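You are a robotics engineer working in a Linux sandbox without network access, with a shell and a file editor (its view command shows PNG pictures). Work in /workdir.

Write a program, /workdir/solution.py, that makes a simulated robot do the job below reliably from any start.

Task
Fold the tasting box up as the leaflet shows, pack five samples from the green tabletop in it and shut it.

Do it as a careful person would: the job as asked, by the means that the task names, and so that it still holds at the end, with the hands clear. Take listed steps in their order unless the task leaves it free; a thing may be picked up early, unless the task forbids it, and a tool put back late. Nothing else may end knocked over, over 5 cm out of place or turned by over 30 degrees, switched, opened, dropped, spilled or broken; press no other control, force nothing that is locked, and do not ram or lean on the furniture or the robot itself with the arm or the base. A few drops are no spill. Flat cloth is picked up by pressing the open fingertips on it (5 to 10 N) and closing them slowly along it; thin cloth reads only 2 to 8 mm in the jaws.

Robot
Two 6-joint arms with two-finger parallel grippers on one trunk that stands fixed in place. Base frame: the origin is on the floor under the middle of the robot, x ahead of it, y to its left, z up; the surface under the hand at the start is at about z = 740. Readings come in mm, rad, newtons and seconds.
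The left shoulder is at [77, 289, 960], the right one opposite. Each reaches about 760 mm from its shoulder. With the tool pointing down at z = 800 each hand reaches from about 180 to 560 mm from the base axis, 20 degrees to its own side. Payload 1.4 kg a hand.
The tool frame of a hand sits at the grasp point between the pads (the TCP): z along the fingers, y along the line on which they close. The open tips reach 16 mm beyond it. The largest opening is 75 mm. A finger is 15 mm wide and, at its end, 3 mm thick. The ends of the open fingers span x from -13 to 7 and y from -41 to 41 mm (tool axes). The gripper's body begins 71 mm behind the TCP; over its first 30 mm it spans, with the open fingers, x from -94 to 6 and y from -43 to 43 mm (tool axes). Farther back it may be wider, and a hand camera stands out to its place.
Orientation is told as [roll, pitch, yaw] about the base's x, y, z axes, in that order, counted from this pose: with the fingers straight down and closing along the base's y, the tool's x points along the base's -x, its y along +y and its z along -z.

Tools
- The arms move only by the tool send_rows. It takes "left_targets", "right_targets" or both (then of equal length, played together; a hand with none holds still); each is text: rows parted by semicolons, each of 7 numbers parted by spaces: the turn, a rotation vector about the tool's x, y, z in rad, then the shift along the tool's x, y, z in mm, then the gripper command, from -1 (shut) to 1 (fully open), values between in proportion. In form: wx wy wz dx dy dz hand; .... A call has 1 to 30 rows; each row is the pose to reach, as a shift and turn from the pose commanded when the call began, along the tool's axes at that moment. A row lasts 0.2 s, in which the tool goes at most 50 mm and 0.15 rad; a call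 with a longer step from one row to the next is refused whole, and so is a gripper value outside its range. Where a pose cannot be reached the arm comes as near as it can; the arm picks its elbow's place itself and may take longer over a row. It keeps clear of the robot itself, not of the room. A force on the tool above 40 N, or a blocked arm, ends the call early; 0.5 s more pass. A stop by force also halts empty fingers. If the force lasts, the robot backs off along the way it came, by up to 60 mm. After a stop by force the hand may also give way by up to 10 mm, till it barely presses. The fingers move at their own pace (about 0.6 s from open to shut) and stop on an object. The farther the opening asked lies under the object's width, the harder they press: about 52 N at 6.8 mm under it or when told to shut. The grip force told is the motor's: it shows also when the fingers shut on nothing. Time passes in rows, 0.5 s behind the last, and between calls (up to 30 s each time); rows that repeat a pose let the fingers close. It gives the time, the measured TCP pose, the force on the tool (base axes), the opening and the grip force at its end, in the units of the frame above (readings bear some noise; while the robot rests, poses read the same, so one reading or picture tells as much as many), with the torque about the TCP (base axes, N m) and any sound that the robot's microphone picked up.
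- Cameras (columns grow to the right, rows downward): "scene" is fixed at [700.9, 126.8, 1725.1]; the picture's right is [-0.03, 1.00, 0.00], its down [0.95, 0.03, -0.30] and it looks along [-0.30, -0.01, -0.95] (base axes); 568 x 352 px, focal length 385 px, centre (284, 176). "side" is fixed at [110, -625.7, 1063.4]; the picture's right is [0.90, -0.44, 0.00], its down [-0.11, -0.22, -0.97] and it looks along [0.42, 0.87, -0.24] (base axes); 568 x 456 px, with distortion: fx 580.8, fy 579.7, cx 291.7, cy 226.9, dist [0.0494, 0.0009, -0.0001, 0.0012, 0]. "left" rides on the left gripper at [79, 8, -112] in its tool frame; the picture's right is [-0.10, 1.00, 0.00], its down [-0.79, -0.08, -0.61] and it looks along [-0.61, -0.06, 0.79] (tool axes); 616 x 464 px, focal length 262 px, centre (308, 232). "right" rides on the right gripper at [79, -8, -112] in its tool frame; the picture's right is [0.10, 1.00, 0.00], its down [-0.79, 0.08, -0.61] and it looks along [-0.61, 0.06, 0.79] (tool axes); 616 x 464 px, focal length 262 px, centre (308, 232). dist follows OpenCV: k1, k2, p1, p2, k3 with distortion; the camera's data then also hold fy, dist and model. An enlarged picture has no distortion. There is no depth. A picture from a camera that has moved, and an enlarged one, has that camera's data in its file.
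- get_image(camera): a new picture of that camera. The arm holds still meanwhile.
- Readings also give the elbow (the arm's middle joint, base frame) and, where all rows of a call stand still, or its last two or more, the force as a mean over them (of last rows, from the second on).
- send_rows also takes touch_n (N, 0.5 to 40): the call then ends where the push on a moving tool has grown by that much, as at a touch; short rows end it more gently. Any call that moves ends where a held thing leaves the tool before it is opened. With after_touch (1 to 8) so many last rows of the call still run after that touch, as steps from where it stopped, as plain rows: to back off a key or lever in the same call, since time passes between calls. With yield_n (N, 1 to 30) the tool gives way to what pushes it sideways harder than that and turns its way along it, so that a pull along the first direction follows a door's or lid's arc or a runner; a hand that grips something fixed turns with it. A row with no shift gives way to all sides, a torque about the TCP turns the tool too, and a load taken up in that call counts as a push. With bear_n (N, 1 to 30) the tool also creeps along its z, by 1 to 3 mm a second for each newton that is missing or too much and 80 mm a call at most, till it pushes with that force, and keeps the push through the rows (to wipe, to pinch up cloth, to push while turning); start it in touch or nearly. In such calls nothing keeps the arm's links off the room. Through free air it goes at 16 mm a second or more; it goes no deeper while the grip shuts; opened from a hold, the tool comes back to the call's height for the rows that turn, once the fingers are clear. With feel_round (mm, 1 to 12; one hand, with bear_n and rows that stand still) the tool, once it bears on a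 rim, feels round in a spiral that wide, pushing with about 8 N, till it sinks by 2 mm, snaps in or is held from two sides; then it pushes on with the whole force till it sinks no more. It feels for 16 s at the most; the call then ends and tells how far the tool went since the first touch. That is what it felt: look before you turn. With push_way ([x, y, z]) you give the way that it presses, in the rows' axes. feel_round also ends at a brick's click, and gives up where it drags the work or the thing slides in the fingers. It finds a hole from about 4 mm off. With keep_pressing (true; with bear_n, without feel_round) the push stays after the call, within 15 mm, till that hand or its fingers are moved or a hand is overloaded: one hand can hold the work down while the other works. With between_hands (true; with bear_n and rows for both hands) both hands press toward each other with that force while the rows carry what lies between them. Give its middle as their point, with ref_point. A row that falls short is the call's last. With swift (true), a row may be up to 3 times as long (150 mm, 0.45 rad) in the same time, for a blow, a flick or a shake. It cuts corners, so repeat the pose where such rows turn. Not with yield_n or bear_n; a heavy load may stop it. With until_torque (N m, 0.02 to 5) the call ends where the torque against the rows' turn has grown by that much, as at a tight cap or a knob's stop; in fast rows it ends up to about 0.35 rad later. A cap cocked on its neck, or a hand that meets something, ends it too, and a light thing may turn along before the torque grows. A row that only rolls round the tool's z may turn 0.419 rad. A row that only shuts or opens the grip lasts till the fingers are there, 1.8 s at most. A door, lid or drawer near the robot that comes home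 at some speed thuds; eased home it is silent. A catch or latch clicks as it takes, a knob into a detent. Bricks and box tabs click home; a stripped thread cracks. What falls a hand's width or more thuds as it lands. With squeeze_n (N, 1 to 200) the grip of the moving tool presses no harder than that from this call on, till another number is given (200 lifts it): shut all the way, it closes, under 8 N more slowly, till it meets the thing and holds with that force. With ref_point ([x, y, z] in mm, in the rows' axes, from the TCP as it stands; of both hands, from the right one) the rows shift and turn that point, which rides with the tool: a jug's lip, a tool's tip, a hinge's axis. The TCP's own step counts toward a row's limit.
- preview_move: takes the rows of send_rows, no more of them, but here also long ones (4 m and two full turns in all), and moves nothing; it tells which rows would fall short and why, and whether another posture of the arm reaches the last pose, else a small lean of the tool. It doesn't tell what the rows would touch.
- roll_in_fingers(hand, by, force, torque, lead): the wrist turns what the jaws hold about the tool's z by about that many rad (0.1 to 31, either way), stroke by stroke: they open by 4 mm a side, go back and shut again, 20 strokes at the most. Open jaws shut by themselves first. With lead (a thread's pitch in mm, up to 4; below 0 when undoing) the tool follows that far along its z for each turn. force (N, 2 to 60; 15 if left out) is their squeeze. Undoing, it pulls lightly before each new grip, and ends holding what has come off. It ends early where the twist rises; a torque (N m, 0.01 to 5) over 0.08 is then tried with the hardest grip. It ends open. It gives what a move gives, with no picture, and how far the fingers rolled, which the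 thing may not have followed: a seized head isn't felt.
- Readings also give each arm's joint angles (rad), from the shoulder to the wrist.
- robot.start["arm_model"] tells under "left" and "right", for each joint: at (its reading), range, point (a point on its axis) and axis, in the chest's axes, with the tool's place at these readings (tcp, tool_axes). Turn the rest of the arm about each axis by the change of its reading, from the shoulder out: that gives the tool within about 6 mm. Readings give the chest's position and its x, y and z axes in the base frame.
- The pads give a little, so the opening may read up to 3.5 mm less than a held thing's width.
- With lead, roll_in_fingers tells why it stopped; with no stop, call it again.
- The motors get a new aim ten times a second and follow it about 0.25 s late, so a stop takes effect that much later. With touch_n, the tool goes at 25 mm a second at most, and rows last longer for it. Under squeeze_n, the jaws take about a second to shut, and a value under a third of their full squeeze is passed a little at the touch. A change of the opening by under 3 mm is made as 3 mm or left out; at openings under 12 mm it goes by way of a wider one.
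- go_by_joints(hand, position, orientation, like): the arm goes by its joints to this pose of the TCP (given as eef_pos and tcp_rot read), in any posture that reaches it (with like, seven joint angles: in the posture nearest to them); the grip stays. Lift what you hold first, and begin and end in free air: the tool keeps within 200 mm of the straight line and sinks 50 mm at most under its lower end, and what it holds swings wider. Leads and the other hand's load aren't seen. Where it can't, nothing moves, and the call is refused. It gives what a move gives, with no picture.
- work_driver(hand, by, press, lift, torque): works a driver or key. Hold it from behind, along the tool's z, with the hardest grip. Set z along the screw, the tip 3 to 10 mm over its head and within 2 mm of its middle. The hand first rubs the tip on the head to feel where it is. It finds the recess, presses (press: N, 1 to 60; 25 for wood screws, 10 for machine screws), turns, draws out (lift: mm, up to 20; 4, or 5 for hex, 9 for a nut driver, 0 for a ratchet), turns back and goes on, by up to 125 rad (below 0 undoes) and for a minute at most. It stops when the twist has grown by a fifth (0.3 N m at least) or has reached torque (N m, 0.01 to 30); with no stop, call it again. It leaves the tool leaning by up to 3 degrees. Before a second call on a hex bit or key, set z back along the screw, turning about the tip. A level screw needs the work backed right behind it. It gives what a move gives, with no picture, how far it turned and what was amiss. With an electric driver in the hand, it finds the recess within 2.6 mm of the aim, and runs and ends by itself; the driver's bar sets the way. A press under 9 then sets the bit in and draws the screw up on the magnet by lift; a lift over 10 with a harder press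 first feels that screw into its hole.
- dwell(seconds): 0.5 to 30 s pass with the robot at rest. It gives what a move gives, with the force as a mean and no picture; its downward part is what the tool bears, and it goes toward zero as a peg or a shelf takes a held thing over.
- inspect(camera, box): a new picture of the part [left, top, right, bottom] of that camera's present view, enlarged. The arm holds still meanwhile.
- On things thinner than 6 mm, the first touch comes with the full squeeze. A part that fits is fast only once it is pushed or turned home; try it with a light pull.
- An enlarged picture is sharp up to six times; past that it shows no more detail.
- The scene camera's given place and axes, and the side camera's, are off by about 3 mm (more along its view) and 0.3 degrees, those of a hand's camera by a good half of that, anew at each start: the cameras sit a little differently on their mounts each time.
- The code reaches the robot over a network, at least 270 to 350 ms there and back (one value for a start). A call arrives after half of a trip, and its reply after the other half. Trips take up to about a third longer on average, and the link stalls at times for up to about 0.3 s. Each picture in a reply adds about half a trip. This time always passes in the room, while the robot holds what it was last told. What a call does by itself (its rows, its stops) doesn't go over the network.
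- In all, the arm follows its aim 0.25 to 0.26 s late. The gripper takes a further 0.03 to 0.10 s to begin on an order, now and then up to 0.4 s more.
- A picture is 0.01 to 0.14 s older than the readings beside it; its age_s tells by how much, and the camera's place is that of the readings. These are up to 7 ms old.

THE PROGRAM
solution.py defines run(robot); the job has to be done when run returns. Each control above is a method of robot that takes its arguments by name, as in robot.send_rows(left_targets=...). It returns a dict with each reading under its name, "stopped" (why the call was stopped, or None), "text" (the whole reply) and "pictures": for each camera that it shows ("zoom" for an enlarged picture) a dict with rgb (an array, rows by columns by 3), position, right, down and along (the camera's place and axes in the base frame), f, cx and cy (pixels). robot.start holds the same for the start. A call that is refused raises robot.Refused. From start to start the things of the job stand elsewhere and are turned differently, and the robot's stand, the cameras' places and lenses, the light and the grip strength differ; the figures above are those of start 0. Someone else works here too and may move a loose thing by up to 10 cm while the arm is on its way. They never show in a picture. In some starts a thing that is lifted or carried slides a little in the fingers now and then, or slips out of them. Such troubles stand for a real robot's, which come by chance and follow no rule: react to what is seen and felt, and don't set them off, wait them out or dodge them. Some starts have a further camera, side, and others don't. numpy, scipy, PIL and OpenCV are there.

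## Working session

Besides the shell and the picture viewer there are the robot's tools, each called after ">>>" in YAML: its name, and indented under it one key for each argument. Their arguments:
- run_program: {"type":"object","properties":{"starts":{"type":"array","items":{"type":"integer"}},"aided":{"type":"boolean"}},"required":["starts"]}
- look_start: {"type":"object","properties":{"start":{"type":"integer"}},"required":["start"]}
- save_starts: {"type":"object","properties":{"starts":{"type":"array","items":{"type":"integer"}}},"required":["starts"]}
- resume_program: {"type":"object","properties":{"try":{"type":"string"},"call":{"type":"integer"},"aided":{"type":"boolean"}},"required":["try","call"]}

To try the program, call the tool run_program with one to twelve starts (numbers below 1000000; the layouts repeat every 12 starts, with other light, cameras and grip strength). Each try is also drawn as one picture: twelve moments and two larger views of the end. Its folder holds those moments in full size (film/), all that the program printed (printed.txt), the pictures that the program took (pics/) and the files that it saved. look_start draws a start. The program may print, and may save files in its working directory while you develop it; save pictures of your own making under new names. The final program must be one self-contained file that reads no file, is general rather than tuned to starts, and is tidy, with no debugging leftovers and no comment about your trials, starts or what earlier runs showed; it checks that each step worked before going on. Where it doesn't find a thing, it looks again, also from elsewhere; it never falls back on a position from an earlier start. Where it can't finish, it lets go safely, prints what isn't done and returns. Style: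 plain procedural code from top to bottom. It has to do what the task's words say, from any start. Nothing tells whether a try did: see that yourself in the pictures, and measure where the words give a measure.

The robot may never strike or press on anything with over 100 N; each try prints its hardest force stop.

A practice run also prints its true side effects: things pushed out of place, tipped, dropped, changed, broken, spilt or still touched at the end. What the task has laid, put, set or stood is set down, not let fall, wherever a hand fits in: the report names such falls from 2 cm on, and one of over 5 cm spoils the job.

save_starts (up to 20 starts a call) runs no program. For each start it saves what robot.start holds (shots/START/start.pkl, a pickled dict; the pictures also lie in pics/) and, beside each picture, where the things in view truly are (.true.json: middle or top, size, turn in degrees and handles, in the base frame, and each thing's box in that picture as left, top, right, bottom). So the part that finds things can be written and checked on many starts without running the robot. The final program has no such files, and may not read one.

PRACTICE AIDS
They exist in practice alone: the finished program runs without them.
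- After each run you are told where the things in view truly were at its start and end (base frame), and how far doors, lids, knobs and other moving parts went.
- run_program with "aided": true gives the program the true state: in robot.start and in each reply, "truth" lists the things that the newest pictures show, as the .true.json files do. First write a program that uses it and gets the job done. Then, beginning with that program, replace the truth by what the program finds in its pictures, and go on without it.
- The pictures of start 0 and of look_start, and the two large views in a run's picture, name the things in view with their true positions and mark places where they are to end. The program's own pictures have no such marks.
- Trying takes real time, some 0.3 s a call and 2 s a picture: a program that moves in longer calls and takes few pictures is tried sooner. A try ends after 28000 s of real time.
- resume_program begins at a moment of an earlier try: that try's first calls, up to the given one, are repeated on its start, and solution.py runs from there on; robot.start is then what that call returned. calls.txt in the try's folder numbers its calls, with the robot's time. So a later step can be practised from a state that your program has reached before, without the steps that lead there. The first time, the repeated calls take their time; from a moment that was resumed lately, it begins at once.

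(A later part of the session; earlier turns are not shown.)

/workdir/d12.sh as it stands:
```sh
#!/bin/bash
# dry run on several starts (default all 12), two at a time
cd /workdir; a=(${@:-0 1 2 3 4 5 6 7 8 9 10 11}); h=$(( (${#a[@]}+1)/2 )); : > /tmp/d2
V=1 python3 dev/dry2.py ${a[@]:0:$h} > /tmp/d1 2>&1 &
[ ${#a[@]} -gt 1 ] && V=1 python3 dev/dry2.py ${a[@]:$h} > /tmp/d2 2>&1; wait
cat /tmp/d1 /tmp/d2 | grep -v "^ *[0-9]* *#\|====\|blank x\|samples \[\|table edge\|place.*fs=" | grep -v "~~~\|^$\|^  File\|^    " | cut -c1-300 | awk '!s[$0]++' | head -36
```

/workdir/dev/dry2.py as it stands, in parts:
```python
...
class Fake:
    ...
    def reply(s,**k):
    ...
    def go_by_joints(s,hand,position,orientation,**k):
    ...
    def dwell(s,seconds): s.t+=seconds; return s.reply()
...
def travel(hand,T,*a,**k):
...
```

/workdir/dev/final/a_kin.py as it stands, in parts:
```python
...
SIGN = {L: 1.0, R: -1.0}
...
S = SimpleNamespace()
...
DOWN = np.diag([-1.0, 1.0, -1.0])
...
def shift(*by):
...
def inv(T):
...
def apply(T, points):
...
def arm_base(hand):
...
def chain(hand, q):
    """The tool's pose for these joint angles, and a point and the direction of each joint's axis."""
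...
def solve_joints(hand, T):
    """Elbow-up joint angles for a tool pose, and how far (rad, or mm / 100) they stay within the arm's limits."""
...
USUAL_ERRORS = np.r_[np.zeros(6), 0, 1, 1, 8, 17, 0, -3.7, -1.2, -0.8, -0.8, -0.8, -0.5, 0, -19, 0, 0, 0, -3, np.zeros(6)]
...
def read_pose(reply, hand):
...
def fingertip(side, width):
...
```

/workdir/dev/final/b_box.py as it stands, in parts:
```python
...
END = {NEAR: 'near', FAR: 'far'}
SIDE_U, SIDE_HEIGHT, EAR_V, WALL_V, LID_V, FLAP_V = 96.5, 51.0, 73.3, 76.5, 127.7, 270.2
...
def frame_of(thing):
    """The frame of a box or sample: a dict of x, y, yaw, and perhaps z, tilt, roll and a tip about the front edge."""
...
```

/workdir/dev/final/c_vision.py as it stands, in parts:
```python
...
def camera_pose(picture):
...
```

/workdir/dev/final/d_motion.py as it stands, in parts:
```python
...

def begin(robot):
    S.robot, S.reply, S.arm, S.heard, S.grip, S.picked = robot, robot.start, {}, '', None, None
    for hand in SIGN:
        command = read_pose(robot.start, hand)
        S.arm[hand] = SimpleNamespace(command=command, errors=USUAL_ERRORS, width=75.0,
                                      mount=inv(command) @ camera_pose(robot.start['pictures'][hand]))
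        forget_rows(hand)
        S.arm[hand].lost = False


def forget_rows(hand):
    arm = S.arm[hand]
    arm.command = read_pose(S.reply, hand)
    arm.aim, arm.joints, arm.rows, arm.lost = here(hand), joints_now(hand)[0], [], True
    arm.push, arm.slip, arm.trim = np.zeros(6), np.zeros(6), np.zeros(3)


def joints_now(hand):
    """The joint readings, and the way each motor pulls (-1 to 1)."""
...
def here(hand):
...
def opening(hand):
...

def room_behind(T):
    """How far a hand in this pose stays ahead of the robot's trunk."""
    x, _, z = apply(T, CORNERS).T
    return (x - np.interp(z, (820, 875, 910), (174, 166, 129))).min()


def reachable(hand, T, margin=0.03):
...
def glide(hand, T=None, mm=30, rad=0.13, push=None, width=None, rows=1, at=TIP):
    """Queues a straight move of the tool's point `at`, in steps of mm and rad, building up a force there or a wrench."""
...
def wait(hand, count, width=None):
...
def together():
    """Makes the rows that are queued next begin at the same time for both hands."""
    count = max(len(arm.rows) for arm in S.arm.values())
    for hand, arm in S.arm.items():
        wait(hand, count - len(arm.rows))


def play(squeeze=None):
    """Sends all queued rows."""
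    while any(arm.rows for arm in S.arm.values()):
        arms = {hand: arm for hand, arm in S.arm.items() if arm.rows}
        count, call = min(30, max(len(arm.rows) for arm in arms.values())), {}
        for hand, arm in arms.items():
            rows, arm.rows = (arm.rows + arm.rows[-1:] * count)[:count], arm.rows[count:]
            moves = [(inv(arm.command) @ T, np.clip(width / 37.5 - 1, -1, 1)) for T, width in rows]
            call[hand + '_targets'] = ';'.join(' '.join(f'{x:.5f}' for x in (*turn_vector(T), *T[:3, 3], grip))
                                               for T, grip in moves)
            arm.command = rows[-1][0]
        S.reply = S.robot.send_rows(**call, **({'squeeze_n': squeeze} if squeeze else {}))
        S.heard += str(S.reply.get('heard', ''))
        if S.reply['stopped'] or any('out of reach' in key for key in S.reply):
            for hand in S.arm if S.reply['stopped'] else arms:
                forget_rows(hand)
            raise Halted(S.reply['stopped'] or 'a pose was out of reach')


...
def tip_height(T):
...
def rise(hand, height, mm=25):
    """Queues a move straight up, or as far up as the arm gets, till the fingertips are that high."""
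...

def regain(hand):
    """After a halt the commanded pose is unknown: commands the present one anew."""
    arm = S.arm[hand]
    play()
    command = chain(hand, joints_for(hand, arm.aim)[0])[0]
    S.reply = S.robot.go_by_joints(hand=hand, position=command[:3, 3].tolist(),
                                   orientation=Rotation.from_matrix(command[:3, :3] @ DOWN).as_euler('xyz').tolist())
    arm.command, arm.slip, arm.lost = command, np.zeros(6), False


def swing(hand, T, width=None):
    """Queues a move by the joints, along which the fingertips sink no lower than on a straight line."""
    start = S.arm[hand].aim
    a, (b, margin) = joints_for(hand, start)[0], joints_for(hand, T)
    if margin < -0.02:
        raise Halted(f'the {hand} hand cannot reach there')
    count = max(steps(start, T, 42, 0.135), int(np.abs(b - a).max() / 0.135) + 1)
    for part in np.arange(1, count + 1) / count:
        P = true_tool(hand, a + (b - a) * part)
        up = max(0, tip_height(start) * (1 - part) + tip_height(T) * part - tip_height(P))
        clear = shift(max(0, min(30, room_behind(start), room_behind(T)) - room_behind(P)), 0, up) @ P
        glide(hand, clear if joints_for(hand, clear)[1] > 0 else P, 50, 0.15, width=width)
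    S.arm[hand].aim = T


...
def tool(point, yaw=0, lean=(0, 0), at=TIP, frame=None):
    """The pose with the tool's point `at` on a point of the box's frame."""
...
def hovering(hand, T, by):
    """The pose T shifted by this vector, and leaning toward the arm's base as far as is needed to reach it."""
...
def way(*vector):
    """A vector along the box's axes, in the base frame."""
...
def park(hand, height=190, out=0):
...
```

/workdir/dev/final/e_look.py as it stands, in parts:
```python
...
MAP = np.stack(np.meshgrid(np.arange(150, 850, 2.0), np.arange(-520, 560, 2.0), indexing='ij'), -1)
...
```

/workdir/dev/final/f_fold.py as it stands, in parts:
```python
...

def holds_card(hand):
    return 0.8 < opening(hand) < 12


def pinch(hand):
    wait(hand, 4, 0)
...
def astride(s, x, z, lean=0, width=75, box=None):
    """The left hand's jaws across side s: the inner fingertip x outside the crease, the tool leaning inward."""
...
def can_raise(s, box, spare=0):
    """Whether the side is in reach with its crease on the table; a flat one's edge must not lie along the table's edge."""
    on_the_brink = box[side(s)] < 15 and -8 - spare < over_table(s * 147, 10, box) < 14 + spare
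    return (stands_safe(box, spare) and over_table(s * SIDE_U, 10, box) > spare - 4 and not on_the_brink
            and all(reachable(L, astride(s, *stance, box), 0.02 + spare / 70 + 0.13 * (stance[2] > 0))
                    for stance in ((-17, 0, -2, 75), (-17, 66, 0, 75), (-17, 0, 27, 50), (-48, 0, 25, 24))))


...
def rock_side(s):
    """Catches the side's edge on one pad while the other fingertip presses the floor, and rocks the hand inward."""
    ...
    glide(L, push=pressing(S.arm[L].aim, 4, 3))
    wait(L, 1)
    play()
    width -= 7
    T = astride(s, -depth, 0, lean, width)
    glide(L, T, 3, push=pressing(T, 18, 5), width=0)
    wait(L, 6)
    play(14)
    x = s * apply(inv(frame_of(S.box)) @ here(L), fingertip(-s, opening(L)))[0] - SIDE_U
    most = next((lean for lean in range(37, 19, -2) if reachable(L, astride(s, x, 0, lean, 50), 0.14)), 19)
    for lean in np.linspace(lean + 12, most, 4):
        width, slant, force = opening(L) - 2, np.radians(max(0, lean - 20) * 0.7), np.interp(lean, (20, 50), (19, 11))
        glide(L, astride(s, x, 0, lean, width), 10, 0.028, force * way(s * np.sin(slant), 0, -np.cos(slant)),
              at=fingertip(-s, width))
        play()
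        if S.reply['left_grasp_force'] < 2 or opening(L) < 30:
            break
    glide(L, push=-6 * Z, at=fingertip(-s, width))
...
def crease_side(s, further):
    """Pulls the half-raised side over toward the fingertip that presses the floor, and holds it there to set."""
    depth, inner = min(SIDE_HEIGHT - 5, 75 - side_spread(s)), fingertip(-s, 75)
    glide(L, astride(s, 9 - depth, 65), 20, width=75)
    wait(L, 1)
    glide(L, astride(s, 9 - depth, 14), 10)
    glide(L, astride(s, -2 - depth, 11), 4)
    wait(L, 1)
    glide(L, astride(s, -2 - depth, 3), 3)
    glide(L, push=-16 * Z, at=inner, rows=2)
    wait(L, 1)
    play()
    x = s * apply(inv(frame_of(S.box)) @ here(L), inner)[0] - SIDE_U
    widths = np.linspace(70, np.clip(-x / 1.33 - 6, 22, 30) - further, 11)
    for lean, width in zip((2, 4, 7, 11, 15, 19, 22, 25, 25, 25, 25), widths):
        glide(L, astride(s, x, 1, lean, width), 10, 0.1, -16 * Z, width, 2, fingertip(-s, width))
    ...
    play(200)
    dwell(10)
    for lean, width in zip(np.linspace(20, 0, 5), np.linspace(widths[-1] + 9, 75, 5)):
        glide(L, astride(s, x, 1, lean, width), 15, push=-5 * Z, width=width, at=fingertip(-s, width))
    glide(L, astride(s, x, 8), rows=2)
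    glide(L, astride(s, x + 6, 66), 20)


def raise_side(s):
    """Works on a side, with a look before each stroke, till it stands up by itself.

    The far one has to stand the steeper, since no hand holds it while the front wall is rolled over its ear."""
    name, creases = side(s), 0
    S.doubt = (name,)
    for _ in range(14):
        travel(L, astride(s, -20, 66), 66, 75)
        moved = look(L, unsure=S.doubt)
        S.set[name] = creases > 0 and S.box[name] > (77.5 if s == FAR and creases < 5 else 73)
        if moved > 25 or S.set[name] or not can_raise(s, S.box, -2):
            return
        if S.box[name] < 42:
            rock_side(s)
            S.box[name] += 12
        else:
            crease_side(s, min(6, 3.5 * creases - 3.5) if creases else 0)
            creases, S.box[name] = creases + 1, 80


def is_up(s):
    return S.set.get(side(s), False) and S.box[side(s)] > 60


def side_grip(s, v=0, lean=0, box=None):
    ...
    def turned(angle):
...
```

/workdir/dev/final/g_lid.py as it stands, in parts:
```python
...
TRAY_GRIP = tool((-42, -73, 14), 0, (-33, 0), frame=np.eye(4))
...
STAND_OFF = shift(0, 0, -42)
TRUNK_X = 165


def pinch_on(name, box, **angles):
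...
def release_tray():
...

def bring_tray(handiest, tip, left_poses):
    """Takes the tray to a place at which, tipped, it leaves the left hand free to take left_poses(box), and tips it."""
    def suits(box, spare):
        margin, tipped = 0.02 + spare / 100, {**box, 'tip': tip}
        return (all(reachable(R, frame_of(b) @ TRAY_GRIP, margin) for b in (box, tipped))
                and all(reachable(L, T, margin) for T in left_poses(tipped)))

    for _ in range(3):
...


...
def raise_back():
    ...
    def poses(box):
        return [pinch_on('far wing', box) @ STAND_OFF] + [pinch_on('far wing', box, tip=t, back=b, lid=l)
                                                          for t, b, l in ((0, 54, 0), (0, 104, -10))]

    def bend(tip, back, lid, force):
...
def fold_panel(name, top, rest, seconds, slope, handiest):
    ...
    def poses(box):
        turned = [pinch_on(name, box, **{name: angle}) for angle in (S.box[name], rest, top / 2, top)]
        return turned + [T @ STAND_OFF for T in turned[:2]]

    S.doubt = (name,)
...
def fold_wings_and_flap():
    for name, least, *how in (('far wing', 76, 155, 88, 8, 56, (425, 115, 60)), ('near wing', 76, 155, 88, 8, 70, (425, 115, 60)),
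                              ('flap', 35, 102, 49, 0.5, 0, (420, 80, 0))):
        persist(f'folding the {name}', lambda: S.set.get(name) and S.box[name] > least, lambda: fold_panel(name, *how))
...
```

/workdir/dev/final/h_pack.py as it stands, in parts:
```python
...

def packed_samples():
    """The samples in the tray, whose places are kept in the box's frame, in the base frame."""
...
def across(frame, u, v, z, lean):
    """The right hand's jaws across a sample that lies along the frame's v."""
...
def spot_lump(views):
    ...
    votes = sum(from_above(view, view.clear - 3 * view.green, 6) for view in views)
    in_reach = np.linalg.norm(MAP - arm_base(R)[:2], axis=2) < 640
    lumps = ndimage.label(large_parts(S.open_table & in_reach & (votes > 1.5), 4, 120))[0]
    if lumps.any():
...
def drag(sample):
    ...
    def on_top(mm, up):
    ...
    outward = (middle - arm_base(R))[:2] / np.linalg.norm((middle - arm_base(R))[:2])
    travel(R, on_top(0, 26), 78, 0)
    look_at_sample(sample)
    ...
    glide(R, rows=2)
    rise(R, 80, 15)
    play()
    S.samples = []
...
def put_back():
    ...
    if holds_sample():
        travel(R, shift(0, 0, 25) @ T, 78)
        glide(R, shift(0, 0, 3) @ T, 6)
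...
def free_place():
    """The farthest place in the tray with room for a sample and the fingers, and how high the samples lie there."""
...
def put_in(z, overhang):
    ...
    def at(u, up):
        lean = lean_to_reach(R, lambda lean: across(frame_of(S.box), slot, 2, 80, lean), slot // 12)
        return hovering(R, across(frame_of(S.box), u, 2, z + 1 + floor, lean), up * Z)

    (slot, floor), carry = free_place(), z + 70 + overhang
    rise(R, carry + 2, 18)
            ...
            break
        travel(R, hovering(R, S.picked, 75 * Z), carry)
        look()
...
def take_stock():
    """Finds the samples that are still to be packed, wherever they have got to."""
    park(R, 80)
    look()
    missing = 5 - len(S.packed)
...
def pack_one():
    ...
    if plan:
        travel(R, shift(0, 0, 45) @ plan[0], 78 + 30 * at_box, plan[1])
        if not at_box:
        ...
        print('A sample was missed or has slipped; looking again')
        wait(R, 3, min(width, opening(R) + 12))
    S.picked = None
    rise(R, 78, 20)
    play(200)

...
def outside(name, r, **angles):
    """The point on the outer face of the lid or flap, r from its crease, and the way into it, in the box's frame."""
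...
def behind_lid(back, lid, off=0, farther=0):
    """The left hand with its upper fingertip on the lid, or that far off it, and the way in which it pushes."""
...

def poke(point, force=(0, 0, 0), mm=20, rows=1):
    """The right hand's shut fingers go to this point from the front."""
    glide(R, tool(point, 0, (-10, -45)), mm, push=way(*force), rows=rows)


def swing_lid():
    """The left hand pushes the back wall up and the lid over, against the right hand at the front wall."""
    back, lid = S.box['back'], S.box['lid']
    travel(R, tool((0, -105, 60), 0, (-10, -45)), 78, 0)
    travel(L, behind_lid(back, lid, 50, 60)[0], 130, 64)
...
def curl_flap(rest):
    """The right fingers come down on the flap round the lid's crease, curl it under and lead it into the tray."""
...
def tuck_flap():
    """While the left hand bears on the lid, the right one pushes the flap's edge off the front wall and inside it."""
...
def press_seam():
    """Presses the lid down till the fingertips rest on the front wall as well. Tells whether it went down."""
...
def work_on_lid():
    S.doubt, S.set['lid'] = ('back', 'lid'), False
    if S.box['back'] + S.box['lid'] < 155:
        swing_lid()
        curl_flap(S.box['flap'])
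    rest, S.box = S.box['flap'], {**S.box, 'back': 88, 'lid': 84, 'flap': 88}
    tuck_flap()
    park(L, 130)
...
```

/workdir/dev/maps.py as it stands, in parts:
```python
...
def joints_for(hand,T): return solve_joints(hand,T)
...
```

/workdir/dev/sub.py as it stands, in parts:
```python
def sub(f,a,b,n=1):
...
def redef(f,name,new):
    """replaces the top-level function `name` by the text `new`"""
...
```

```bash
cd /workdir; cp -r dev/final dev/final_068; cat > /tmp/e.py <<'E'
exec(open('/workdir/dev/sub.py').read())
redef('d','begin','''
def begin(robot):
    S.robot, S.reply, S.arm, S.heard, S.grip, S.picked = robot, robot.start, {}, '', None, None
    for hand in SIGN:
        command = read_pose(robot.start, hand)
        S.arm[hand] = SimpleNamespace(command=command, lost=False, errors=USUAL_ERRORS, width=75.0,
                                      mount=inv(command) @ camera_pose(robot.start['pictures'][hand]))
        forget_rows(hand)
''')
redef('d','forget_rows','''
def forget_rows(hand):
    arm = S.arm[hand]
    arm.aim, arm.joints, arm.rows = here(hand), joints_now(hand)[0], []
    arm.push, arm.slip, arm.trim = np.zeros(6), np.zeros(6), np.zeros(3)
''')
sub('d','''            for hand in S.arm if S.reply['stopped'] else arms:
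                forget_rows(hand)
''','''            for hand in S.arm if S.reply['stopped'] else arms:
                S.arm[hand].command, S.arm[hand].lost = read_pose(S.reply, hand), True
                forget_rows(hand)
''')
redef('d','regain','''
def regain(hand):
    """In free air, when the commanded pose is no longer known: commands the present aim anew."""
    arm = S.arm[hand]
    play()
    command = chain(hand, joints_for(hand, arm.aim)[0])[0]
    try:
        S.reply = S.robot.go_by_joints(hand=hand, position=command[:3, 3].tolist(),
                                       orientation=Rotation.from_matrix(command[:3, :3] @ DOWN).as_euler('xyz').tolist())
    except S.robot.Refused:
        return
    arm.command, arm.slip, arm.lost = command, np.zeros(6), False


def come_to_rest():
    """Ends the queued moves. A free hand that rests farther from its command than friction explains has lost it."""
    for hand, arm in S.arm.items():
        wait(hand, 2 * bool(arm.rows))
    play()
    for hand, arm in S.arm.items():
        off = np.abs(solve_joints(hand, arm.command)[0] - joints_now(hand)[0]).max()
        if off > 0.065 and tip_height(arm.aim) > 55 and not arm.push.any() and not holds_card(hand):
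            regain(hand)
''')
sub('d','''def room_behind(T):''','''def holds_card(hand):
    return 0.8 < opening(hand) < 12


def room_behind(T):''')
redef('f','holds_card','')
sub('e','''    for hand, arm in S.arm.items():
        wait(hand, 2 * bool(arm.rows))
    play()
    if around is None:''','''    come_to_rest()
    if around is None:''')

sub('f','''    dwell(10)
    for lean, width in zip(np.linspace(20, 0, 5), np.linspace(widths[-1] + 9, 75, 5)):
        glide(L, astride(s, x, 1, lean, width), 15, push=-5 * Z, width=width, at=fingertip(-s, width))
    glide(L, astride(s, x, 8), rows=2)
    glide(L, astride(s, x + 6, 66), 20)
''','''    dwell(10)
    leave_side(s, x, 1, 25, widths[-1])


def leave_side(s, x, z, lean, width):
    """From this stance, opens the jaws and stands the hand up about the inner fingertip, which keeps the blank in place."""
    for lean, width in np.linspace((lean, width), (0, 75), 6)[1:]:
        glide(L, astride(s, x, z, lean, width), 15, push=-5 * Z, width=width, at=fingertip(-s, width))
    glide(L, astride(s, x, z + 7), rows=2)
    glide(L, astride(s, x + 6, max(z, 66)), 20)


def stance(s):
    """How the left hand stands across a side: its inner fingertip's x and z, its lean and its opening."""
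    T = inv(frame_of(S.box)) @ here(L)
    u, _, z = apply(T, fingertip(-s, opening(L)))
    return s * u - SIDE_U, max(z, 1), np.degrees(np.arcsin(s * T[0, 2])), opening(L)
''')
sub('f',"    x = s * apply(inv(frame_of(S.box)) @ here(L), fingertip(-s, opening(L)))[0] - SIDE_U\n","    x = stance(s)[0]\n")
sub('f',"    x = s * apply(inv(frame_of(S.box)) @ here(L), inner)[0] - SIDE_U\n","    x = stance(s)[0]\n")
sub('f','''for stance in ((-17, 0, -2, 75)''','''for how in ((-17, 0, -2, 75)''')
sub('f','''astride(s, *stance, box), 0.02 + spare / 70 + 0.13 * (stance[2] > 0))''','''astride(s, *how, box), 0.02 + spare / 70 + 0.13 * (how[2] > 0))''')
sub('f','''        if S.box[name] < 42:
            rock_side(s)
            S.box[name] += 12
        else:
            crease_side(s, min(6, 3.5 * creases - 3.5) if creases else 0)
            creases, S.box[name] = creases + 1, 80
''','''        try:
            if S.box[name] < 42:
                rock_side(s)
                S.box[name] += 12
            else:
                crease_side(s, min(6, 3.5 * creases - 3.5) if creases else 0)
                creases, S.box[name] = creases + 1, 80
        except Halted as why:
            print(f'raising the {name}: {why}; looking again')
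            forget_rows(L)
            leave_side(s, *stance(s))
''')

sub('h','''def packed_samples():''','''OVER_WALLS = 92


def packed_samples():''')
sub('h',"travel(R, on_top(0, 26), 78, 0)","travel(R, on_top(0, 26), OVER_WALLS, 0)")
sub('h',"    rise(R, 80, 15)\n    play()","    rise(R, OVER_WALLS, 15)\n    play()")
sub('h',"travel(R, shift(0, 0, 25) @ T, 78)","travel(R, shift(0, 0, 25) @ T, OVER_WALLS)")
sub('h',"across(frame_of(S.box), slot, 2, 80, lean), slot // 12)","across(frame_of(S.box), slot, 2, OVER_WALLS, lean), slot // 12)")
sub('h',"free_place(), z + 70 + overhang","free_place(), OVER_WALLS + z - 6 + overhang")
sub('h',"travel(R, hovering(R, S.picked, 75 * Z), carry)","travel(R, hovering(R, S.picked, OVER_WALLS * Z), carry)")
sub('h',"    park(R, 80)\n","    park(R, OVER_WALLS)\n")
sub('h',"78 + 30 * at_box, plan[1])","OVER_WALLS + 16 * at_box, plan[1])")
sub('h',"    rise(R, 78, 20)\n    play(200)","    rise(R, OVER_WALLS, 15)\n    play(200)")
sub('h',"(-10, -45)), 78, 0)","(-10, -45)), OVER_WALLS, 0)")
sub('h','''        wait(R, 3, min(width, opening(R) + 12))
''','''        wait(R, 3, min(width, opening(R) + 12))
        S.arm[R].lost = True
''')
E
python3 /tmp/e.py; cat dev/dry2.py; cat f.sh
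```

```text
# dry run: perfect arms, pictures drawn from what the program expects. usage: dry2.py START [START..]
import sys,os,pickle,json,glob,importlib,numpy as np,cv2,time
sys.path.insert(0,'/workdir');sys.path.insert(0,'/workdir/dev');os.makedirs('/tmp/dry',exist_ok=True);os.chdir('/tmp/dry')
import solution as P, shape
from scipy.spatial.transform import Rotation as Rot
EDGE=[290,240,190,340,190,340,290,190,240,290,340,190];FOOT=[660,630,575,745,570,735,655,565,612,650,710,590]
P.DRY=True; P.USUAL_ERRORS[:]=0; P.FRICTION[:]=0; P.STIFFNESS[:]*=float(os.environ.get('K',1000))
class Fake:
    class Refused(Exception): pass
    def __init__(s,n):
        s.start=pickle.load(open(f'/workdir/shots/{n}/start.pkl','rb'));s.T={h:P.read_pose(s.start,h) for h in P.SIGN};s.t=0;s.n=0;s.np=0;s.w={h:75 for h in P.SIGN};s.k=n%12
        tr=[x for f in glob.glob(f'/workdir/shots/{n}/pics/*.true.json') for x in (lambda j:j if isinstance(j,list) else j.get('things',j))(json.load(open(f)))]
        b=[x for x in tr if x['name']=='tasting box'][0]; s.box=dict(x=b['centre'][0],y=b['centre'][1],yaw=b['yaw'])
        s.samples=[dict(x=x,y=y,yaw=w+90) for x,y,w in sorted({(*x['centre'][:2],x['yaw']) for x in tr if x['name']=='sample'})]
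        s.mount={h:P.inv(s.T[h])@P.camera_pose(s.start['pictures'][h]) for h in P.SIGN}; s.held=None; s.worst={}; s.sq=200
    def reply(s,**k):
        r=dict(s.start,pictures={});r['t']=s.t;s.n+=1
        for h in P.SIGN:
            r[h+'_gripper_width']=s.w[h] if s.w[h]>1 else 24.0 if h=='right' and s.held else 60.0 if h=='left' and s.sq==14 else getattr(P,'W0',2.6); r[h+'_grasp_force']=20
            r[h+'_eef_pos']=s.T[h][:3,3].tolist();r[h+'_tcp_rot']=Rot.from_matrix(s.T[h][:3,:3]@P.DOWN).as_euler('xyz').tolist()
        return {**r,**k}
    def note(s,what,v,lim):
        if v<lim:
            key=(getattr(P,'STEP','?'),what); s.worst[key]=min(s.worst.get(key,(999,0)),(round(v),s.n))
    def send_rows(s,**k):
        R={h:[np.array(x.split(),float) for x in k[h+'_targets'].split(';')] for h in P.SIGN if h+'_targets' in k}
        prev=dict(s.T); s.sq=k.get('squeeze_n',s.sq)
        for i in range(len(list(R.values())[0])):
            T={h:s.T[h]@P.from_vector(R[h][i]) if h in R else s.T[h] for h in P.SIGN}
            for h in R:
                s.w[h]=(R[h][i][6]+1)*37.5; D=P.inv(prev[h])@T[h]
                assert np.linalg.norm(D[:3,3])<=50 and np.linalg.norm(P.turn_vector(D))<=.15,'step'
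                pts=P.apply(T[h],np.vstack(P.hand_parts(s.w[h])))
                s.note(h+' trunk',P.room_behind(T[h]),1); s.note(h+' joints',100*P.solve_joints(h,T[h])[1],0)
                s.note(h+' leaflet',(FOOT[s.k]+0.3*(pts[:,2]-740)-pts[:,0])[pts[:,1]>-60].min(initial=99),10)
                if h=='right':
                    tip=P.apply(T[h],P.TIP)
                    if 'pack' in P.STEP and s.w[h]<1 and s.sq==200 and not s.held:
                        for x in s.samples:
                            if tip[2]<768 and np.hypot(x['x']-tip[0],x['y']-tip[1])<15: x.update(x=tip[0],y=tip[1])
                    elif s.held and s.w[h]>26: s.held.update(x=tip[0],y=tip[1]); s.held=None
                    elif s.held: s.held.update(x=tip[0],y=tip[1])
                    elif s.w[h]<1 and tip[2]<760 and 'pack' in P.STEP: s.held=next((x for x in s.samples if np.hypot(x['x']-tip[0],x['y']-tip[1])<25),None)
            prev=T
            if i%2==0 or i==len(R[h])-1:
                d,zb,zf=shape.clearance(T,s.w); s.note('hands',d,48 if 'wing' in P.STEP else 22); s.note('body height',min(zb.values()),12)
        s.T=T; s.t+=.2*len(R[h])+.85
        return s.reply(**({'heard':'click, click'} if k.get('squeeze_n')==24 else {}))
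    def go_by_joints(s,hand,position,orientation,**k):
        s.T[hand]=P.pose(Rot.from_euler('xyz',orientation).as_matrix()@P.DOWN,position);return s.reply()
    def dwell(s,seconds): s.t+=seconds; return s.reply()
    def get_image(s,camera,box=None):
        p=dict(s.start['pictures'][camera]); H,W=p['rgb'].shape[:2]; s.np+=1; s.t+=.5
        if camera in P.SIGN:
            C=s.T[camera]@s.mount[camera]; p.update(position=C[:3,3],right=C[:3,0],down=C[:3,1],along=C[:3,2])
        if box:
            z=W/(box[2]-box[0]); p.update(f=p['f']*z,cx=(p['cx']-box[0])*z,cy=(p['cy']-box[1])*z)
        v=P.SimpleNamespace(camera=P.camera_pose(p),f=p['f'],centre=np.array([p['cx'],p['cy']])-.5,card=np.zeros((H,W)))
        px=np.stack(np.meshgrid(np.arange(W),np.arange(H)),-1).reshape(-1,2); g=P.on_plane(v,px,0).reshape(H,W,3)
        I=np.zeros((H,W,3))+(150,105,85); I[(g[...,0]>EDGE[s.k])&(g[...,0]<900)&(g[...,1]<400)&(g[...,1]>-600)]=(130,165,130)
        I[(g[...,0]>FOOT[s.k])&(g[...,0]<900)&(g[...,1]<350)&(g[...,1]>-60)]=(220,220,220)
        def paint(sh,th,c):
            m=cv2.resize(P.silhouette(v,sh,th).astype(np.float32),(W,H),interpolation=cv2.INTER_AREA)[...,None]; I[:]=I*(1-m)+m*c
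        for x in s.samples: paint(P.SAMPLE,x,(110,30,30))
        paint(P.BOX,getattr(P.S,'box',s.box),(195,165,120))
        for x in s.samples:
            if hasattr(P.S,'box') and P.distance(x,P.S.box)<90: paint(P.SAMPLE,x,(110,30,30))
        p['rgb']=(I*np.exp([P.S.lens[camera].cast[0],0,-P.S.lens[camera].cast[1]])).clip(0,255).astype(np.uint8)
        return s.reply(pictures={'zoom' if box else camera:p})
    def inspect(s,camera,box): return s.get_image(camera,box)
    def __getattr__(s,n): return lambda **k:s.reply()
from scipy.spatial import ConvexHull
def hand_gap(T,w,pts):
    p=P.apply(P.inv(T),pts); best=999
    for part in P.hand_parts(w):
        e=ConvexHull(part).equations; best=min(best,(p@e[:,:3].T+e[:,3]).max(1).min())
    return best
_travel=P.travel
def travel(hand,T,*a,**k):
    n=len(P.S.arm[hand].rows); z0=P.tip_height(P.S.arm[hand].aim); _travel(hand,T,*a,**k)
    if not hasattr(P.S,'set'): return
    pts=np.vstack([P.placed(P.BOX,P.S.box,P.BOX.rim),P.placed(P.BOX,P.S.box,P.BOX.inside)])
    rows=P.S.arm[hand].rows[n:]
    if rows:
        g=[hand_gap(*r,pts) for r in rows]; P.FAKE.note(hand+' box from '+sys._getframe(1).f_code.co_name,min(g),min(10,g[0]-2))
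P.travel=travel
if not os.environ.get('LOOK'):
    def look(*hands,**k): P.play(); P.S.robot.dwell(seconds=1); return 0
    P.look=look; P.look_at_sample=lambda s:None
for n in sys.argv[1:]:
    vars(P.S).clear(); P.LOG.clear(); P.VERB.clear(); P.SNAP.clear()
    f=Fake(int(n)); P.FAKE=f; t=time.time(); P.run(f); print('== start',n,'time %.0f calls %d pics %d cpu %.0f'%(f.t,f.n,f.np,time.time()-t),f.worst)
    if os.environ.get('V'): print('\n'.join(P.VERB))
#!/bin/bash
# f.sh [extra files]: final pieces + dev wrapper + extras -> solution.py ; f.sh final -> the final program alone
cd /workdir; { for f in dev/final/[a-z]_*.py; do cat $f; echo; echo; done
if [ "$1" != final ]; then cat dev/z_dev.py; echo; for f in "$@"; do cat dev/$f.py; echo; done; fi; } | python3 -c "import sys;print(sys.stdin.read().rstrip())" > solution.py; python3 -m py_compile solution.py
```

```bash
cd /workdir; cat > /tmp/lidmap.py <<'E'
exec(open('/workdir/dev/fin.py').read())
snaps=pickle.load(open('/workdir/runs/068_start207/snaps.pkl','rb'))
st=[c for c in snaps if c['tag']=='shut_lid'][0]['state']
import copy
worst={}
_jf=joints_for
def glide(hand,T=None,*a,**k):
    arm=S.arm[hand]; T=arm.aim if T is None else T
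    m=min(_jf(hand,T)[1], room_behind(T)/100)
    f=sys._getframe(1); name=f.f_back.f_code.co_name if f.f_code.co_name in('poke','push_lid') else f.f_code.co_name
    if m<worst.get('m',9): worst.update(m=m,who=hand[0]+name[:2])
    arm.aim=T
def travel(hand,T,*a,**k): glide(hand,T)
def nothing(*a,**k): return 0
play=settle=look=wait=together=park=rise=nothing
def here(h): return S.arm[h].aim
for yaw in (-15,0,15):
  print('yaw',yaw)
  for x in (340,380,420,460,500,540):
    row=[]
    for y in (-20,20,50,80,110,140,180):
        vars(S).update(copy.deepcopy(st)); S.box.update(x=x,y=y,yaw=yaw); worst.clear()
        swing_lid(); curl_flap(52); S.box.update(back=88,lid=84,flap=88); tuck_flap(); press_seam()
        row.append('%5.2f %s'%(worst['m'],worst['who']))
    print(x,' | '.join(row))
E
python3 /tmp/lidmap.py
```

```text
yaw -15
340  0.02 rsw |  0.02 rsw |  0.02 rsw |  0.02 rsw |  0.02 rsw | -0.10 ltr | -0.33 ltr
380  0.42 rsw |  0.28 ltr |  0.15 ltr |  0.02 ltr | -0.13 ltr | -0.44 ltr | -1.26 rtr
420  0.31 ltr |  0.12 ltr | -0.05 ltr | -0.32 ltr | -0.62 ltr | -1.08 ltr | -1.95 rtr
460 -0.08 ltr | -0.49 ltr | -0.85 ltr | -1.25 ltr | -1.67 ltr | -2.11 ltr | -2.75 ltr
500 -1.20 ltr | -1.62 ltr | -1.96 ltr | -2.33 ltr | -2.73 ltr | -3.16 ltr | -3.76 ltr
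540 -2.36 ltr | -2.75 ltr | -3.08 ltr | -3.43 ltr | -3.81 ltr | -4.22 ltr | -4.80 ltr
yaw 0
340  0.49 ltu |  0.45 rtr |  0.39 rtr |  0.32 rtr |  0.21 rtr |  0.11 rtr |  0.10 rtr
380  0.45 rtr |  0.37 rtr |  0.30 rtr |  0.20 rtr |  0.11 rtr |  0.10 rtr |  0.05 ltr
420  0.35 rtr |  0.26 rtr |  0.16 rtr |  0.13 rtr |  0.09 rtr |  0.09 rtr | -0.04 ltr
460  0.21 rtr |  0.15 rtr |  0.11 rtr |  0.11 rtr |  0.09 rtr |  0.07 ltr | -0.33 ltr
500  0.12 rtr |  0.13 rtr |  0.09 rtr |  0.10 rtr |  0.08 rtr | -0.22 ltr | -3.60 rtr
540  0.09 rtr |  0.11 rtr |  0.07 rtr | -0.12 ltr | -0.63 ltr | -1.17 ltr | -4.43 rtr
yaw 15
340 -0.44 ltr | -0.44 ltr | -0.44 ltr | -0.44 ltr | -0.44 ltr | -0.44 ltr | -0.44 ltr
380 -0.04 ltr | -0.04 ltr | -0.04 ltr | -0.04 ltr | -0.04 ltr | -0.04 ltr | -0.04 ltr
420  0.33 rtr |  0.23 rtr |  0.12 rtr |  0.11 rtr |  0.12 rtr |  0.12 rtr |  0.09 rtr
460  0.18 rtr |  0.11 rtr |  0.09 rtr |  0.14 rtr |  0.09 rtr | -0.01 ron | -0.44 ron
500 -0.16 rcu | -0.20 rcu | -0.27 rcu | -0.42 rcu | -0.62 ron | -0.95 ron | -1.45 ron
540 -1.28 rcu | -1.32 rcu | -1.41 rcu | -1.54 rcu | -1.73 rcu | -2.01 ron | -2.49 ron
```

```bash
cd /workdir; cat > /tmp/e.py <<'E'
exec(open('/workdir/dev/sub.py').read())
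sub('g','''def bring_tray(handiest, tip, left_poses):
    """Takes the tray to a place at which, tipped, it leaves the left hand free to take left_poses(box), and tips it."""
    def suits(box, spare):
        margin, tipped = 0.02 + spare / 100, {**box, 'tip': tip}
        return (all(reachable(R, frame_of(b) @ TRAY_GRIP, margin) for b in (box, tipped))
                and all(reachable(L, T, margin) for T in left_poses(tipped)))
''','''def in_reach(poses, spare=0):
    return all(reachable(hand, T, 0.02 + spare / 100) for hand in poses for T in poses[hand])


def bring_tray(handiest, tip, poses):
    """Takes the tray to a place at which, tipped, it lets each hand take its poses(box), and tips it."""
    def suits(box, spare):
        tipped = {**box, 'tip': tip}
        return in_reach({R: [frame_of(b) @ TRAY_GRIP for b in (box, tipped)]}, spare) and in_reach(poses(tipped), spare)
''')
sub('g','''        return [pinch_on('far wing', box) @ STAND_OFF] + [pinch_on('far wing', box, tip=t, back=b, lid=l)
                                                          for t, b, l in ((0, 54, 0), (0, 104, -10))]
''','''        raised = [pinch_on('far wing', box, tip=0, back=back, lid=lid) for back, lid in ((54, 0), (104, -10))]
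        return {L: raised + [pinch_on('far wing', box) @ STAND_OFF]}
''')
sub('g',"        return turned + [T @ STAND_OFF for T in turned[:2]]\n","        return {L: turned + [T @ STAND_OFF for T in turned[:2]]}\n")
sub('g',"('flap', 35, 102, 49, 0.5, 0, (420, 80, 0))","('flap', 35, 102, 49, 0.5, 0, PACKING_PLACE)")
sub('g',"TRUNK_X = 165\n","TRUNK_X = 165\nPACKING_PLACE = (420, 80, 0)\n")
sub('h',"    in_reach = np.linalg.norm(MAP - arm_base(R)[:2], axis=2) < 640\n","    near = np.linalg.norm(MAP - arm_base(R)[:2], axis=2) < 640\n")
sub('h',"S.open_table & in_reach &","S.open_table & near &")
sub('h','''def poke(point, force=(0, 0, 0), mm=20, rows=1):
    """The right hand's shut fingers go to this point from the front."""
    glide(R, tool(point, 0, (-10, -45)), mm, push=way(*force), rows=rows)
''','''def from_front(point):
    return tool(point, 0, (-10, -45))


def poke(point, force=(0, 0, 0), mm=20, rows=1):
    """The right hand's shut fingers go to this point from the front."""
    glide(R, from_front(point), mm, push=way(*force), rows=rows)


def lid_poses(box):
    """The farthest poses that the hands take to shut the lid, for the box at this place."""
    move = frame_of(box) @ inv(frame_of(S.box))
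    return {L: [move @ behind_lid(*how)[0] for how in ((box['back'], box['lid'], 50, 60), (91, 83))],
            R: [move @ from_front(point) for point in ((0, -85, 180), (0, -20, 170))]}
''')
sub('h',"travel(R, tool((0, -105, 60), 0, (-10, -45)), OVER_WALLS, 0)","travel(R, from_front((0, -105, 60)), OVER_WALLS, 0)")
sub('h','''    if S.box['back'] + S.box['lid'] < 155:
        swing_lid()''','''    if S.box['back'] + S.box['lid'] < 155:
        if not in_reach(lid_poses(S.box)):
            bring_tray(PACKING_PLACE, 0, lid_poses)
            release_tray()
        swing_lid()''')
E
python3 /tmp/e.py; cat >> /tmp/lidmap.py <<'E'
print('on_flap', [outside('flap',30,back=90,lid=l,flap=52)[0].round() for l in (35,45,55,65)])
for yaw in (-15,-8,0,15):
  print('yaw',yaw)
  for x in (340,380,420,460,500,540):
    row=[]
    for y in (-20,20,50,80,110,140,180):
        vars(S).update(copy.deepcopy(st)); S.box.update(x=x,y=y,yaw=yaw); worst.clear(); ok=in_reach(lid_poses(S.box))
        swing_lid(); curl_flap(52); S.box.update(back=88,lid=84,flap=88); tuck_flap(); press_seam()
        row.append('%5.2f %s'%(worst['m'],'ok ' if ok else '-  '))
    print(x,' | '.join(row))
E
python3 /tmp/lidmap.py | tail -29
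```

```text
on_flap [array([ -0., -35., 172.]), array([  0., -54., 151.]), array([  0., -69., 127.]), array([ -0., -80., 101.])]
yaw -15
340  0.02 ok  |  0.02 ok  |  0.02 ok  |  0.02 ok  |  0.02 ok  | -0.10 -   | -0.33 -  
380  0.42 ok  |  0.28 ok  |  0.15 ok  |  0.02 -   | -0.13 -   | -0.44 -   | -1.26 -  
420  0.31 ok  |  0.12 ok  | -0.05 -   | -0.32 -   | -0.62 -   | -1.08 -   | -1.95 -  
460 -0.08 -   | -0.49 -   | -0.85 -   | -1.25 -   | -1.67 -   | -2.11 -   | -2.75 -  
500 -1.20 -   | -1.62 -   | -1.96 -   | -2.33 -   | -2.73 -   | -3.16 -   | -3.76 -  
540 -2.36 -   | -2.75 -   | -3.08 -   | -3.43 -   | -3.81 -   | -4.22 -   | -4.80 -  
yaw -8
340  0.24 ok  |  0.24 ok  |  0.24 ok  |  0.24 ok  |  0.21 ok  |  0.09 ok  | -0.08 -  
380  0.45 ok  |  0.38 ok  |  0.31 ok  |  0.21 ok  |  0.12 ok  | -0.01 -   | -0.23 -  
420  0.36 ok  |  0.27 ok  |  0.17 ok  |  0.13 ok  |  0.00 -   | -0.19 -   | -0.62 -  
460  0.23 ok  |  0.16 ok  |  0.10 ok  | -0.03 -   | -0.32 -   | -0.84 -   | -2.74 -  
500  0.13 ok  | -0.05 -   | -0.44 -   | -0.88 -   | -1.34 -   | -1.83 -   | -3.53 -  
540 -0.66 -   | -1.13 -   | -1.52 -   | -1.94 -   | -2.38 -   | -3.58 -   | -4.37 -  
yaw 0
340  0.49 ok  |  0.45 ok  |  0.39 ok  |  0.32 ok  |  0.21 ok  |  0.11 ok  |  0.10 ok 
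380  0.45 ok  |  0.37 ok  |  0.30 ok  |  0.20 ok  |  0.11 ok  |  0.10 ok  |  0.05 ok 
420  0.35 ok  |  0.26 ok  |  0.16 ok  |  0.13 ok  |  0.09 ok  |  0.09 ok  | -0.04 -  
460  0.21 ok  |  0.15 ok  |  0.11 ok  |  0.11 ok  |  0.09 ok  |  0.07 ok  | -0.33 -  
500  0.12 ok  |  0.13 ok  |  0.09 ok  |  0.10 ok  |  0.08 ok  | -0.22 -   | -3.60 -  
540  0.09 ok  |  0.11 ok  |  0.07 ok  | -0.12 -   | -0.63 -   | -1.17 -   | -4.43 -  
yaw 15
340 -0.44 -   | -0.44 -   | -0.44 -   | -0.44 -   | -0.44 -   | -0.44 -   | -0.44 -  
380 -0.04 -   | -0.04 -   | -0.04 -   | -0.04 -   | -0.04 -   | -0.04 -   | -0.04 -  
420  0.33 ok  |  0.23 ok  |  0.12 ok  |  0.11 ok  |  0.12 ok  |  0.12 ok  |  0.09 ok 
460  0.18 ok  |  0.11 ok  |  0.09 ok  |  0.14 ok  |  0.09 ok  | -0.01 -   | -0.44 -  
500 -0.16 -   | -0.20 -   | -0.27 -   | -0.42 -   | -0.62 -   | -0.95 -   | -1.45 -  
540 -1.28 -   | -1.32 -   | -1.41 -   | -1.54 -   | -1.73 -   | -2.01 -   | -2.49 -  
```

```bash
cd /workdir; ./f.sh; time ./d12.sh; grep -c "reached END" /tmp/d1 /tmp/d2
```

```text
reached END rs#4 tei#82 ff#118 rbw#134 fwaf#154 ps#188 sl#244 wall 25
== start 0 time 745 calls 260 pics 11 cpu 25 {}
 649 drag way (45, array([-1. , -0.3]))
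reached END rs#4 tei#87 ff#118 rbw#134 fwaf#154 ps#188 sl#236 wall 23
== start 1 time 720 calls 252 pics 10 cpu 23 {}
 108 place ns=80 x=395 y=170 yaw=0 room 27
== start 2 time 721 calls 252 pics 10 cpu 23 {}
reached END rs#4 tei#91 ff#127 rbw#144 fwaf#164 ps#198 sl#262 wall 28
== start 3 time 781 calls 278 pics 11 cpu 28 {}
   5 place x=425 y=210 yaw=16 room 29
 672 drag way (165, array([-0.9, -0.4]))
reached END rs#4 tei#87 ff#118 rbw#134 fwaf#154 ps#188 sl#236 wall 22
== start 4 time 728 calls 252 pics 10 cpu 22 {}
reached END rs#4 tei#92 ff#128 rbw#145 fwaf#165 ps#199 sl#257 wall 27
== start 5 time 776 calls 273 pics 11 cpu 27 {}
   5 place x=425 y=160 yaw=20 room 126
 677 drag way (75, array([-1. , -0.1]))
reached END rs#4 tei#86 ff#117 rbw#133 fwaf#153 ps#187 sl#245 wall 26
== start 6 time 752 calls 261 pics 11 cpu 26 {}
   5 place x=395 y=210 yaw=-1 room 32
 652 drag way (75, array([-0.9, -0.3]))
== start 7 time 725 calls 252 pics 10 cpu 23 {('turn_ears_in', 'right leaflet'): (6, 89)}
reached END rs#4 tei#92 ff#128 rbw#144 fwaf#164 ps#198 sl#246 wall 25
== start 8 time 749 calls 262 pics 10 cpu 25 {}
   5 place x=395 y=160 yaw=-5 room 68
reached END rs#4 tei#87 ff#118 rbw#134 fwaf#154 ps#188 sl#236 wall 24
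== start 9 time 720 calls 252 pics 10 cpu 24 {}
 106 place ns=80 x=395 y=160 yaw=0 room 81
reached END rs#4 tei#91 ff#127 rbw#144 fwaf#164 ps#198 sl#257 wall 25
== start 10 time 771 calls 273 pics 11 cpu 25 {}
   5 place x=415 y=160 yaw=6 room 31
 671 drag way (90, array([-0.9, -0.4]))
reached END rs#4 tei#82 ff#118 rbw#134 fwaf#154 ps#188 sl#236 wall 23
== start 11 time 720 calls 252 pics 10 cpu 23 {('raise_sides', 'left leaflet'): (6, 6)}
/tmp/d1:6
/tmp/d2:6
real	2m28.166s
user	4m46.340s
sys	0m3.544s
```

>>> resume_program:
  try: "068_start207"
  call: 461

```text
start 207: the program ran to its end; ended at 1375 s after 75 calls; force stops 1, the hardest at 40 N; side effects: none; picture: runs/069_start207/film.png
truly, at the start (base frame, mm): tasting box middle [504.0, 191.0, 741.0], turned 16.0 degrees; sample middle [406.0, -59.0, 751.0], turned -86.0 degrees; tasting box inside top [504.0, 193.0, 743.0], turned 16.0 degrees; sample middle [486.0, -72.0, 751.0], turned -96.0 degrees; sample middle [719.0, 3.0, 751.0], turned -88.0 degrees; sample middle [596.0, -65.0, 751.0], turned -109.0 degrees; sample middle [535.0, -68.0, 751.0], turned -94.0 degrees; tasting box left side middle [387.0, 157.0, 741.0], turned to -0.0 degrees (shut 90.0, open 0.0); tasting box left back ear middle [359.0, 255.0, 741.0], turned to 0.0 degrees (shut 90.0, open 0.0); tasting box left front ear middle [415.0, 59.0, 741.0], turned to -0.0 degrees (shut 90.0, open 0.0); tasting box back wall middle [476.0, 289.0, 741.0], turned to 0.0 degrees (shut 90.0, open 0.0); salver middle [500.0, -248.0, 750.0], turned -90.0 degrees; tasting box left lid wing middle [342.0, 355.0, 741.0], turned to 0.0 degrees (shut 90.0, open 0.0); tasting box front wall middle [533.0, 93.0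, 741.0], turned to -0.0 degrees (shut 90.0, open 0.0); tasting box lid middle [450.0, 383.0, 741.0], turned to 0.0 degrees (shut 90.0, open 0.0); tasting box wall top middle [540.0, 65.0, 741.0], turned to 0.0 degrees (shut 90.0, open 0.0)
truly, at the end (base frame, mm): tasting box middle [414.0, 81.0, 741.0], turned 1.0 degrees; sample middle [482.0, 81.0, 754.0], turned -83.0 degrees; tasting box inside top [414.0, 83.0, 743.0], turned 1.0 degrees; sample middle [452.0, 82.0, 754.0], turned -89.0 degrees; sample middle [425.0, 84.0, 754.0], turned -93.0 degrees; sample middle [396.0, 85.0, 754.0], turned -86.0 degrees; sample middle [364.0, 79.0, 754.0], turned -91.0 degrees; salver middle [500.0, -248.0, 750.0], turned -90.0 degrees; tasting box left back ear middle [345.0, 154.0, 767.0], turned to 89.5 degrees (shut 90.0, open 0.0); tasting box back wall middle [412.0, 159.0, 767.0], turned to 87.6 degrees (shut 90.0, open 0.0); tasting box right back ear middle [481.0, 156.0, 767.0], turned to 89.5 degrees (shut 90.0, open 0.0); tasting box left lid wing middle [321.0, 84.0, 771.0], turned to 88.4 degrees (shut 90.0, open 0.0); tasting box left side middle [317.0, 80.0, 767.0], turned to 90.1 degrees (shut 90.0, open 0.0); tasting box lid middle [414.0, 88.0, 790.0], turned to 94.2 degrees (shut 90.0, open 0.0)
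truly, parts that move: tasting box left side turns from 90 (shut) to 0 (open) degrees: -0 at the start, -0 to 133.2 on the way, 90.1 at the end; tasting box left back ear turns from 90 (shut) to 0 (open) degrees: 0 at the start, -0.7 to 148.2 on the way, 89.5 at the end; tasting box left front ear turns from 90 (shut) to 0 (open) degrees: -0 at the start, -0.4 to 147.1 on the way, 89.6 at the end; tasting box back wall turns from 90 (shut) to 0 (open) degrees: 0 at the start, -1.9 to 90.5 on the way, 87.6 at the end; tasting box left lid wing turns from 90 (shut) to 0 (open) degrees: 0 at the start, -0.5 to 150.7 on the way, 88.4 at the end; tasting box front wall turns from 90 (shut) to 0 (open) degrees: -0 at the start, -1.4 to 90.8 on the way, 89.6 at the end; tasting box lid turns from 90 (shut) to 0 (open) degrees: 0 at the start, -7.9 to 94.2 on the way, 94.2 at the end; tasting box wall top turns from 90 (shut) to 0 (open) degrees: 0 at the start, -0.1 to 98.4 on the way, 76.7 at the end
restored 068_start207 shut_lid
STUCK in shut_lid shutting the lid sl#461
```

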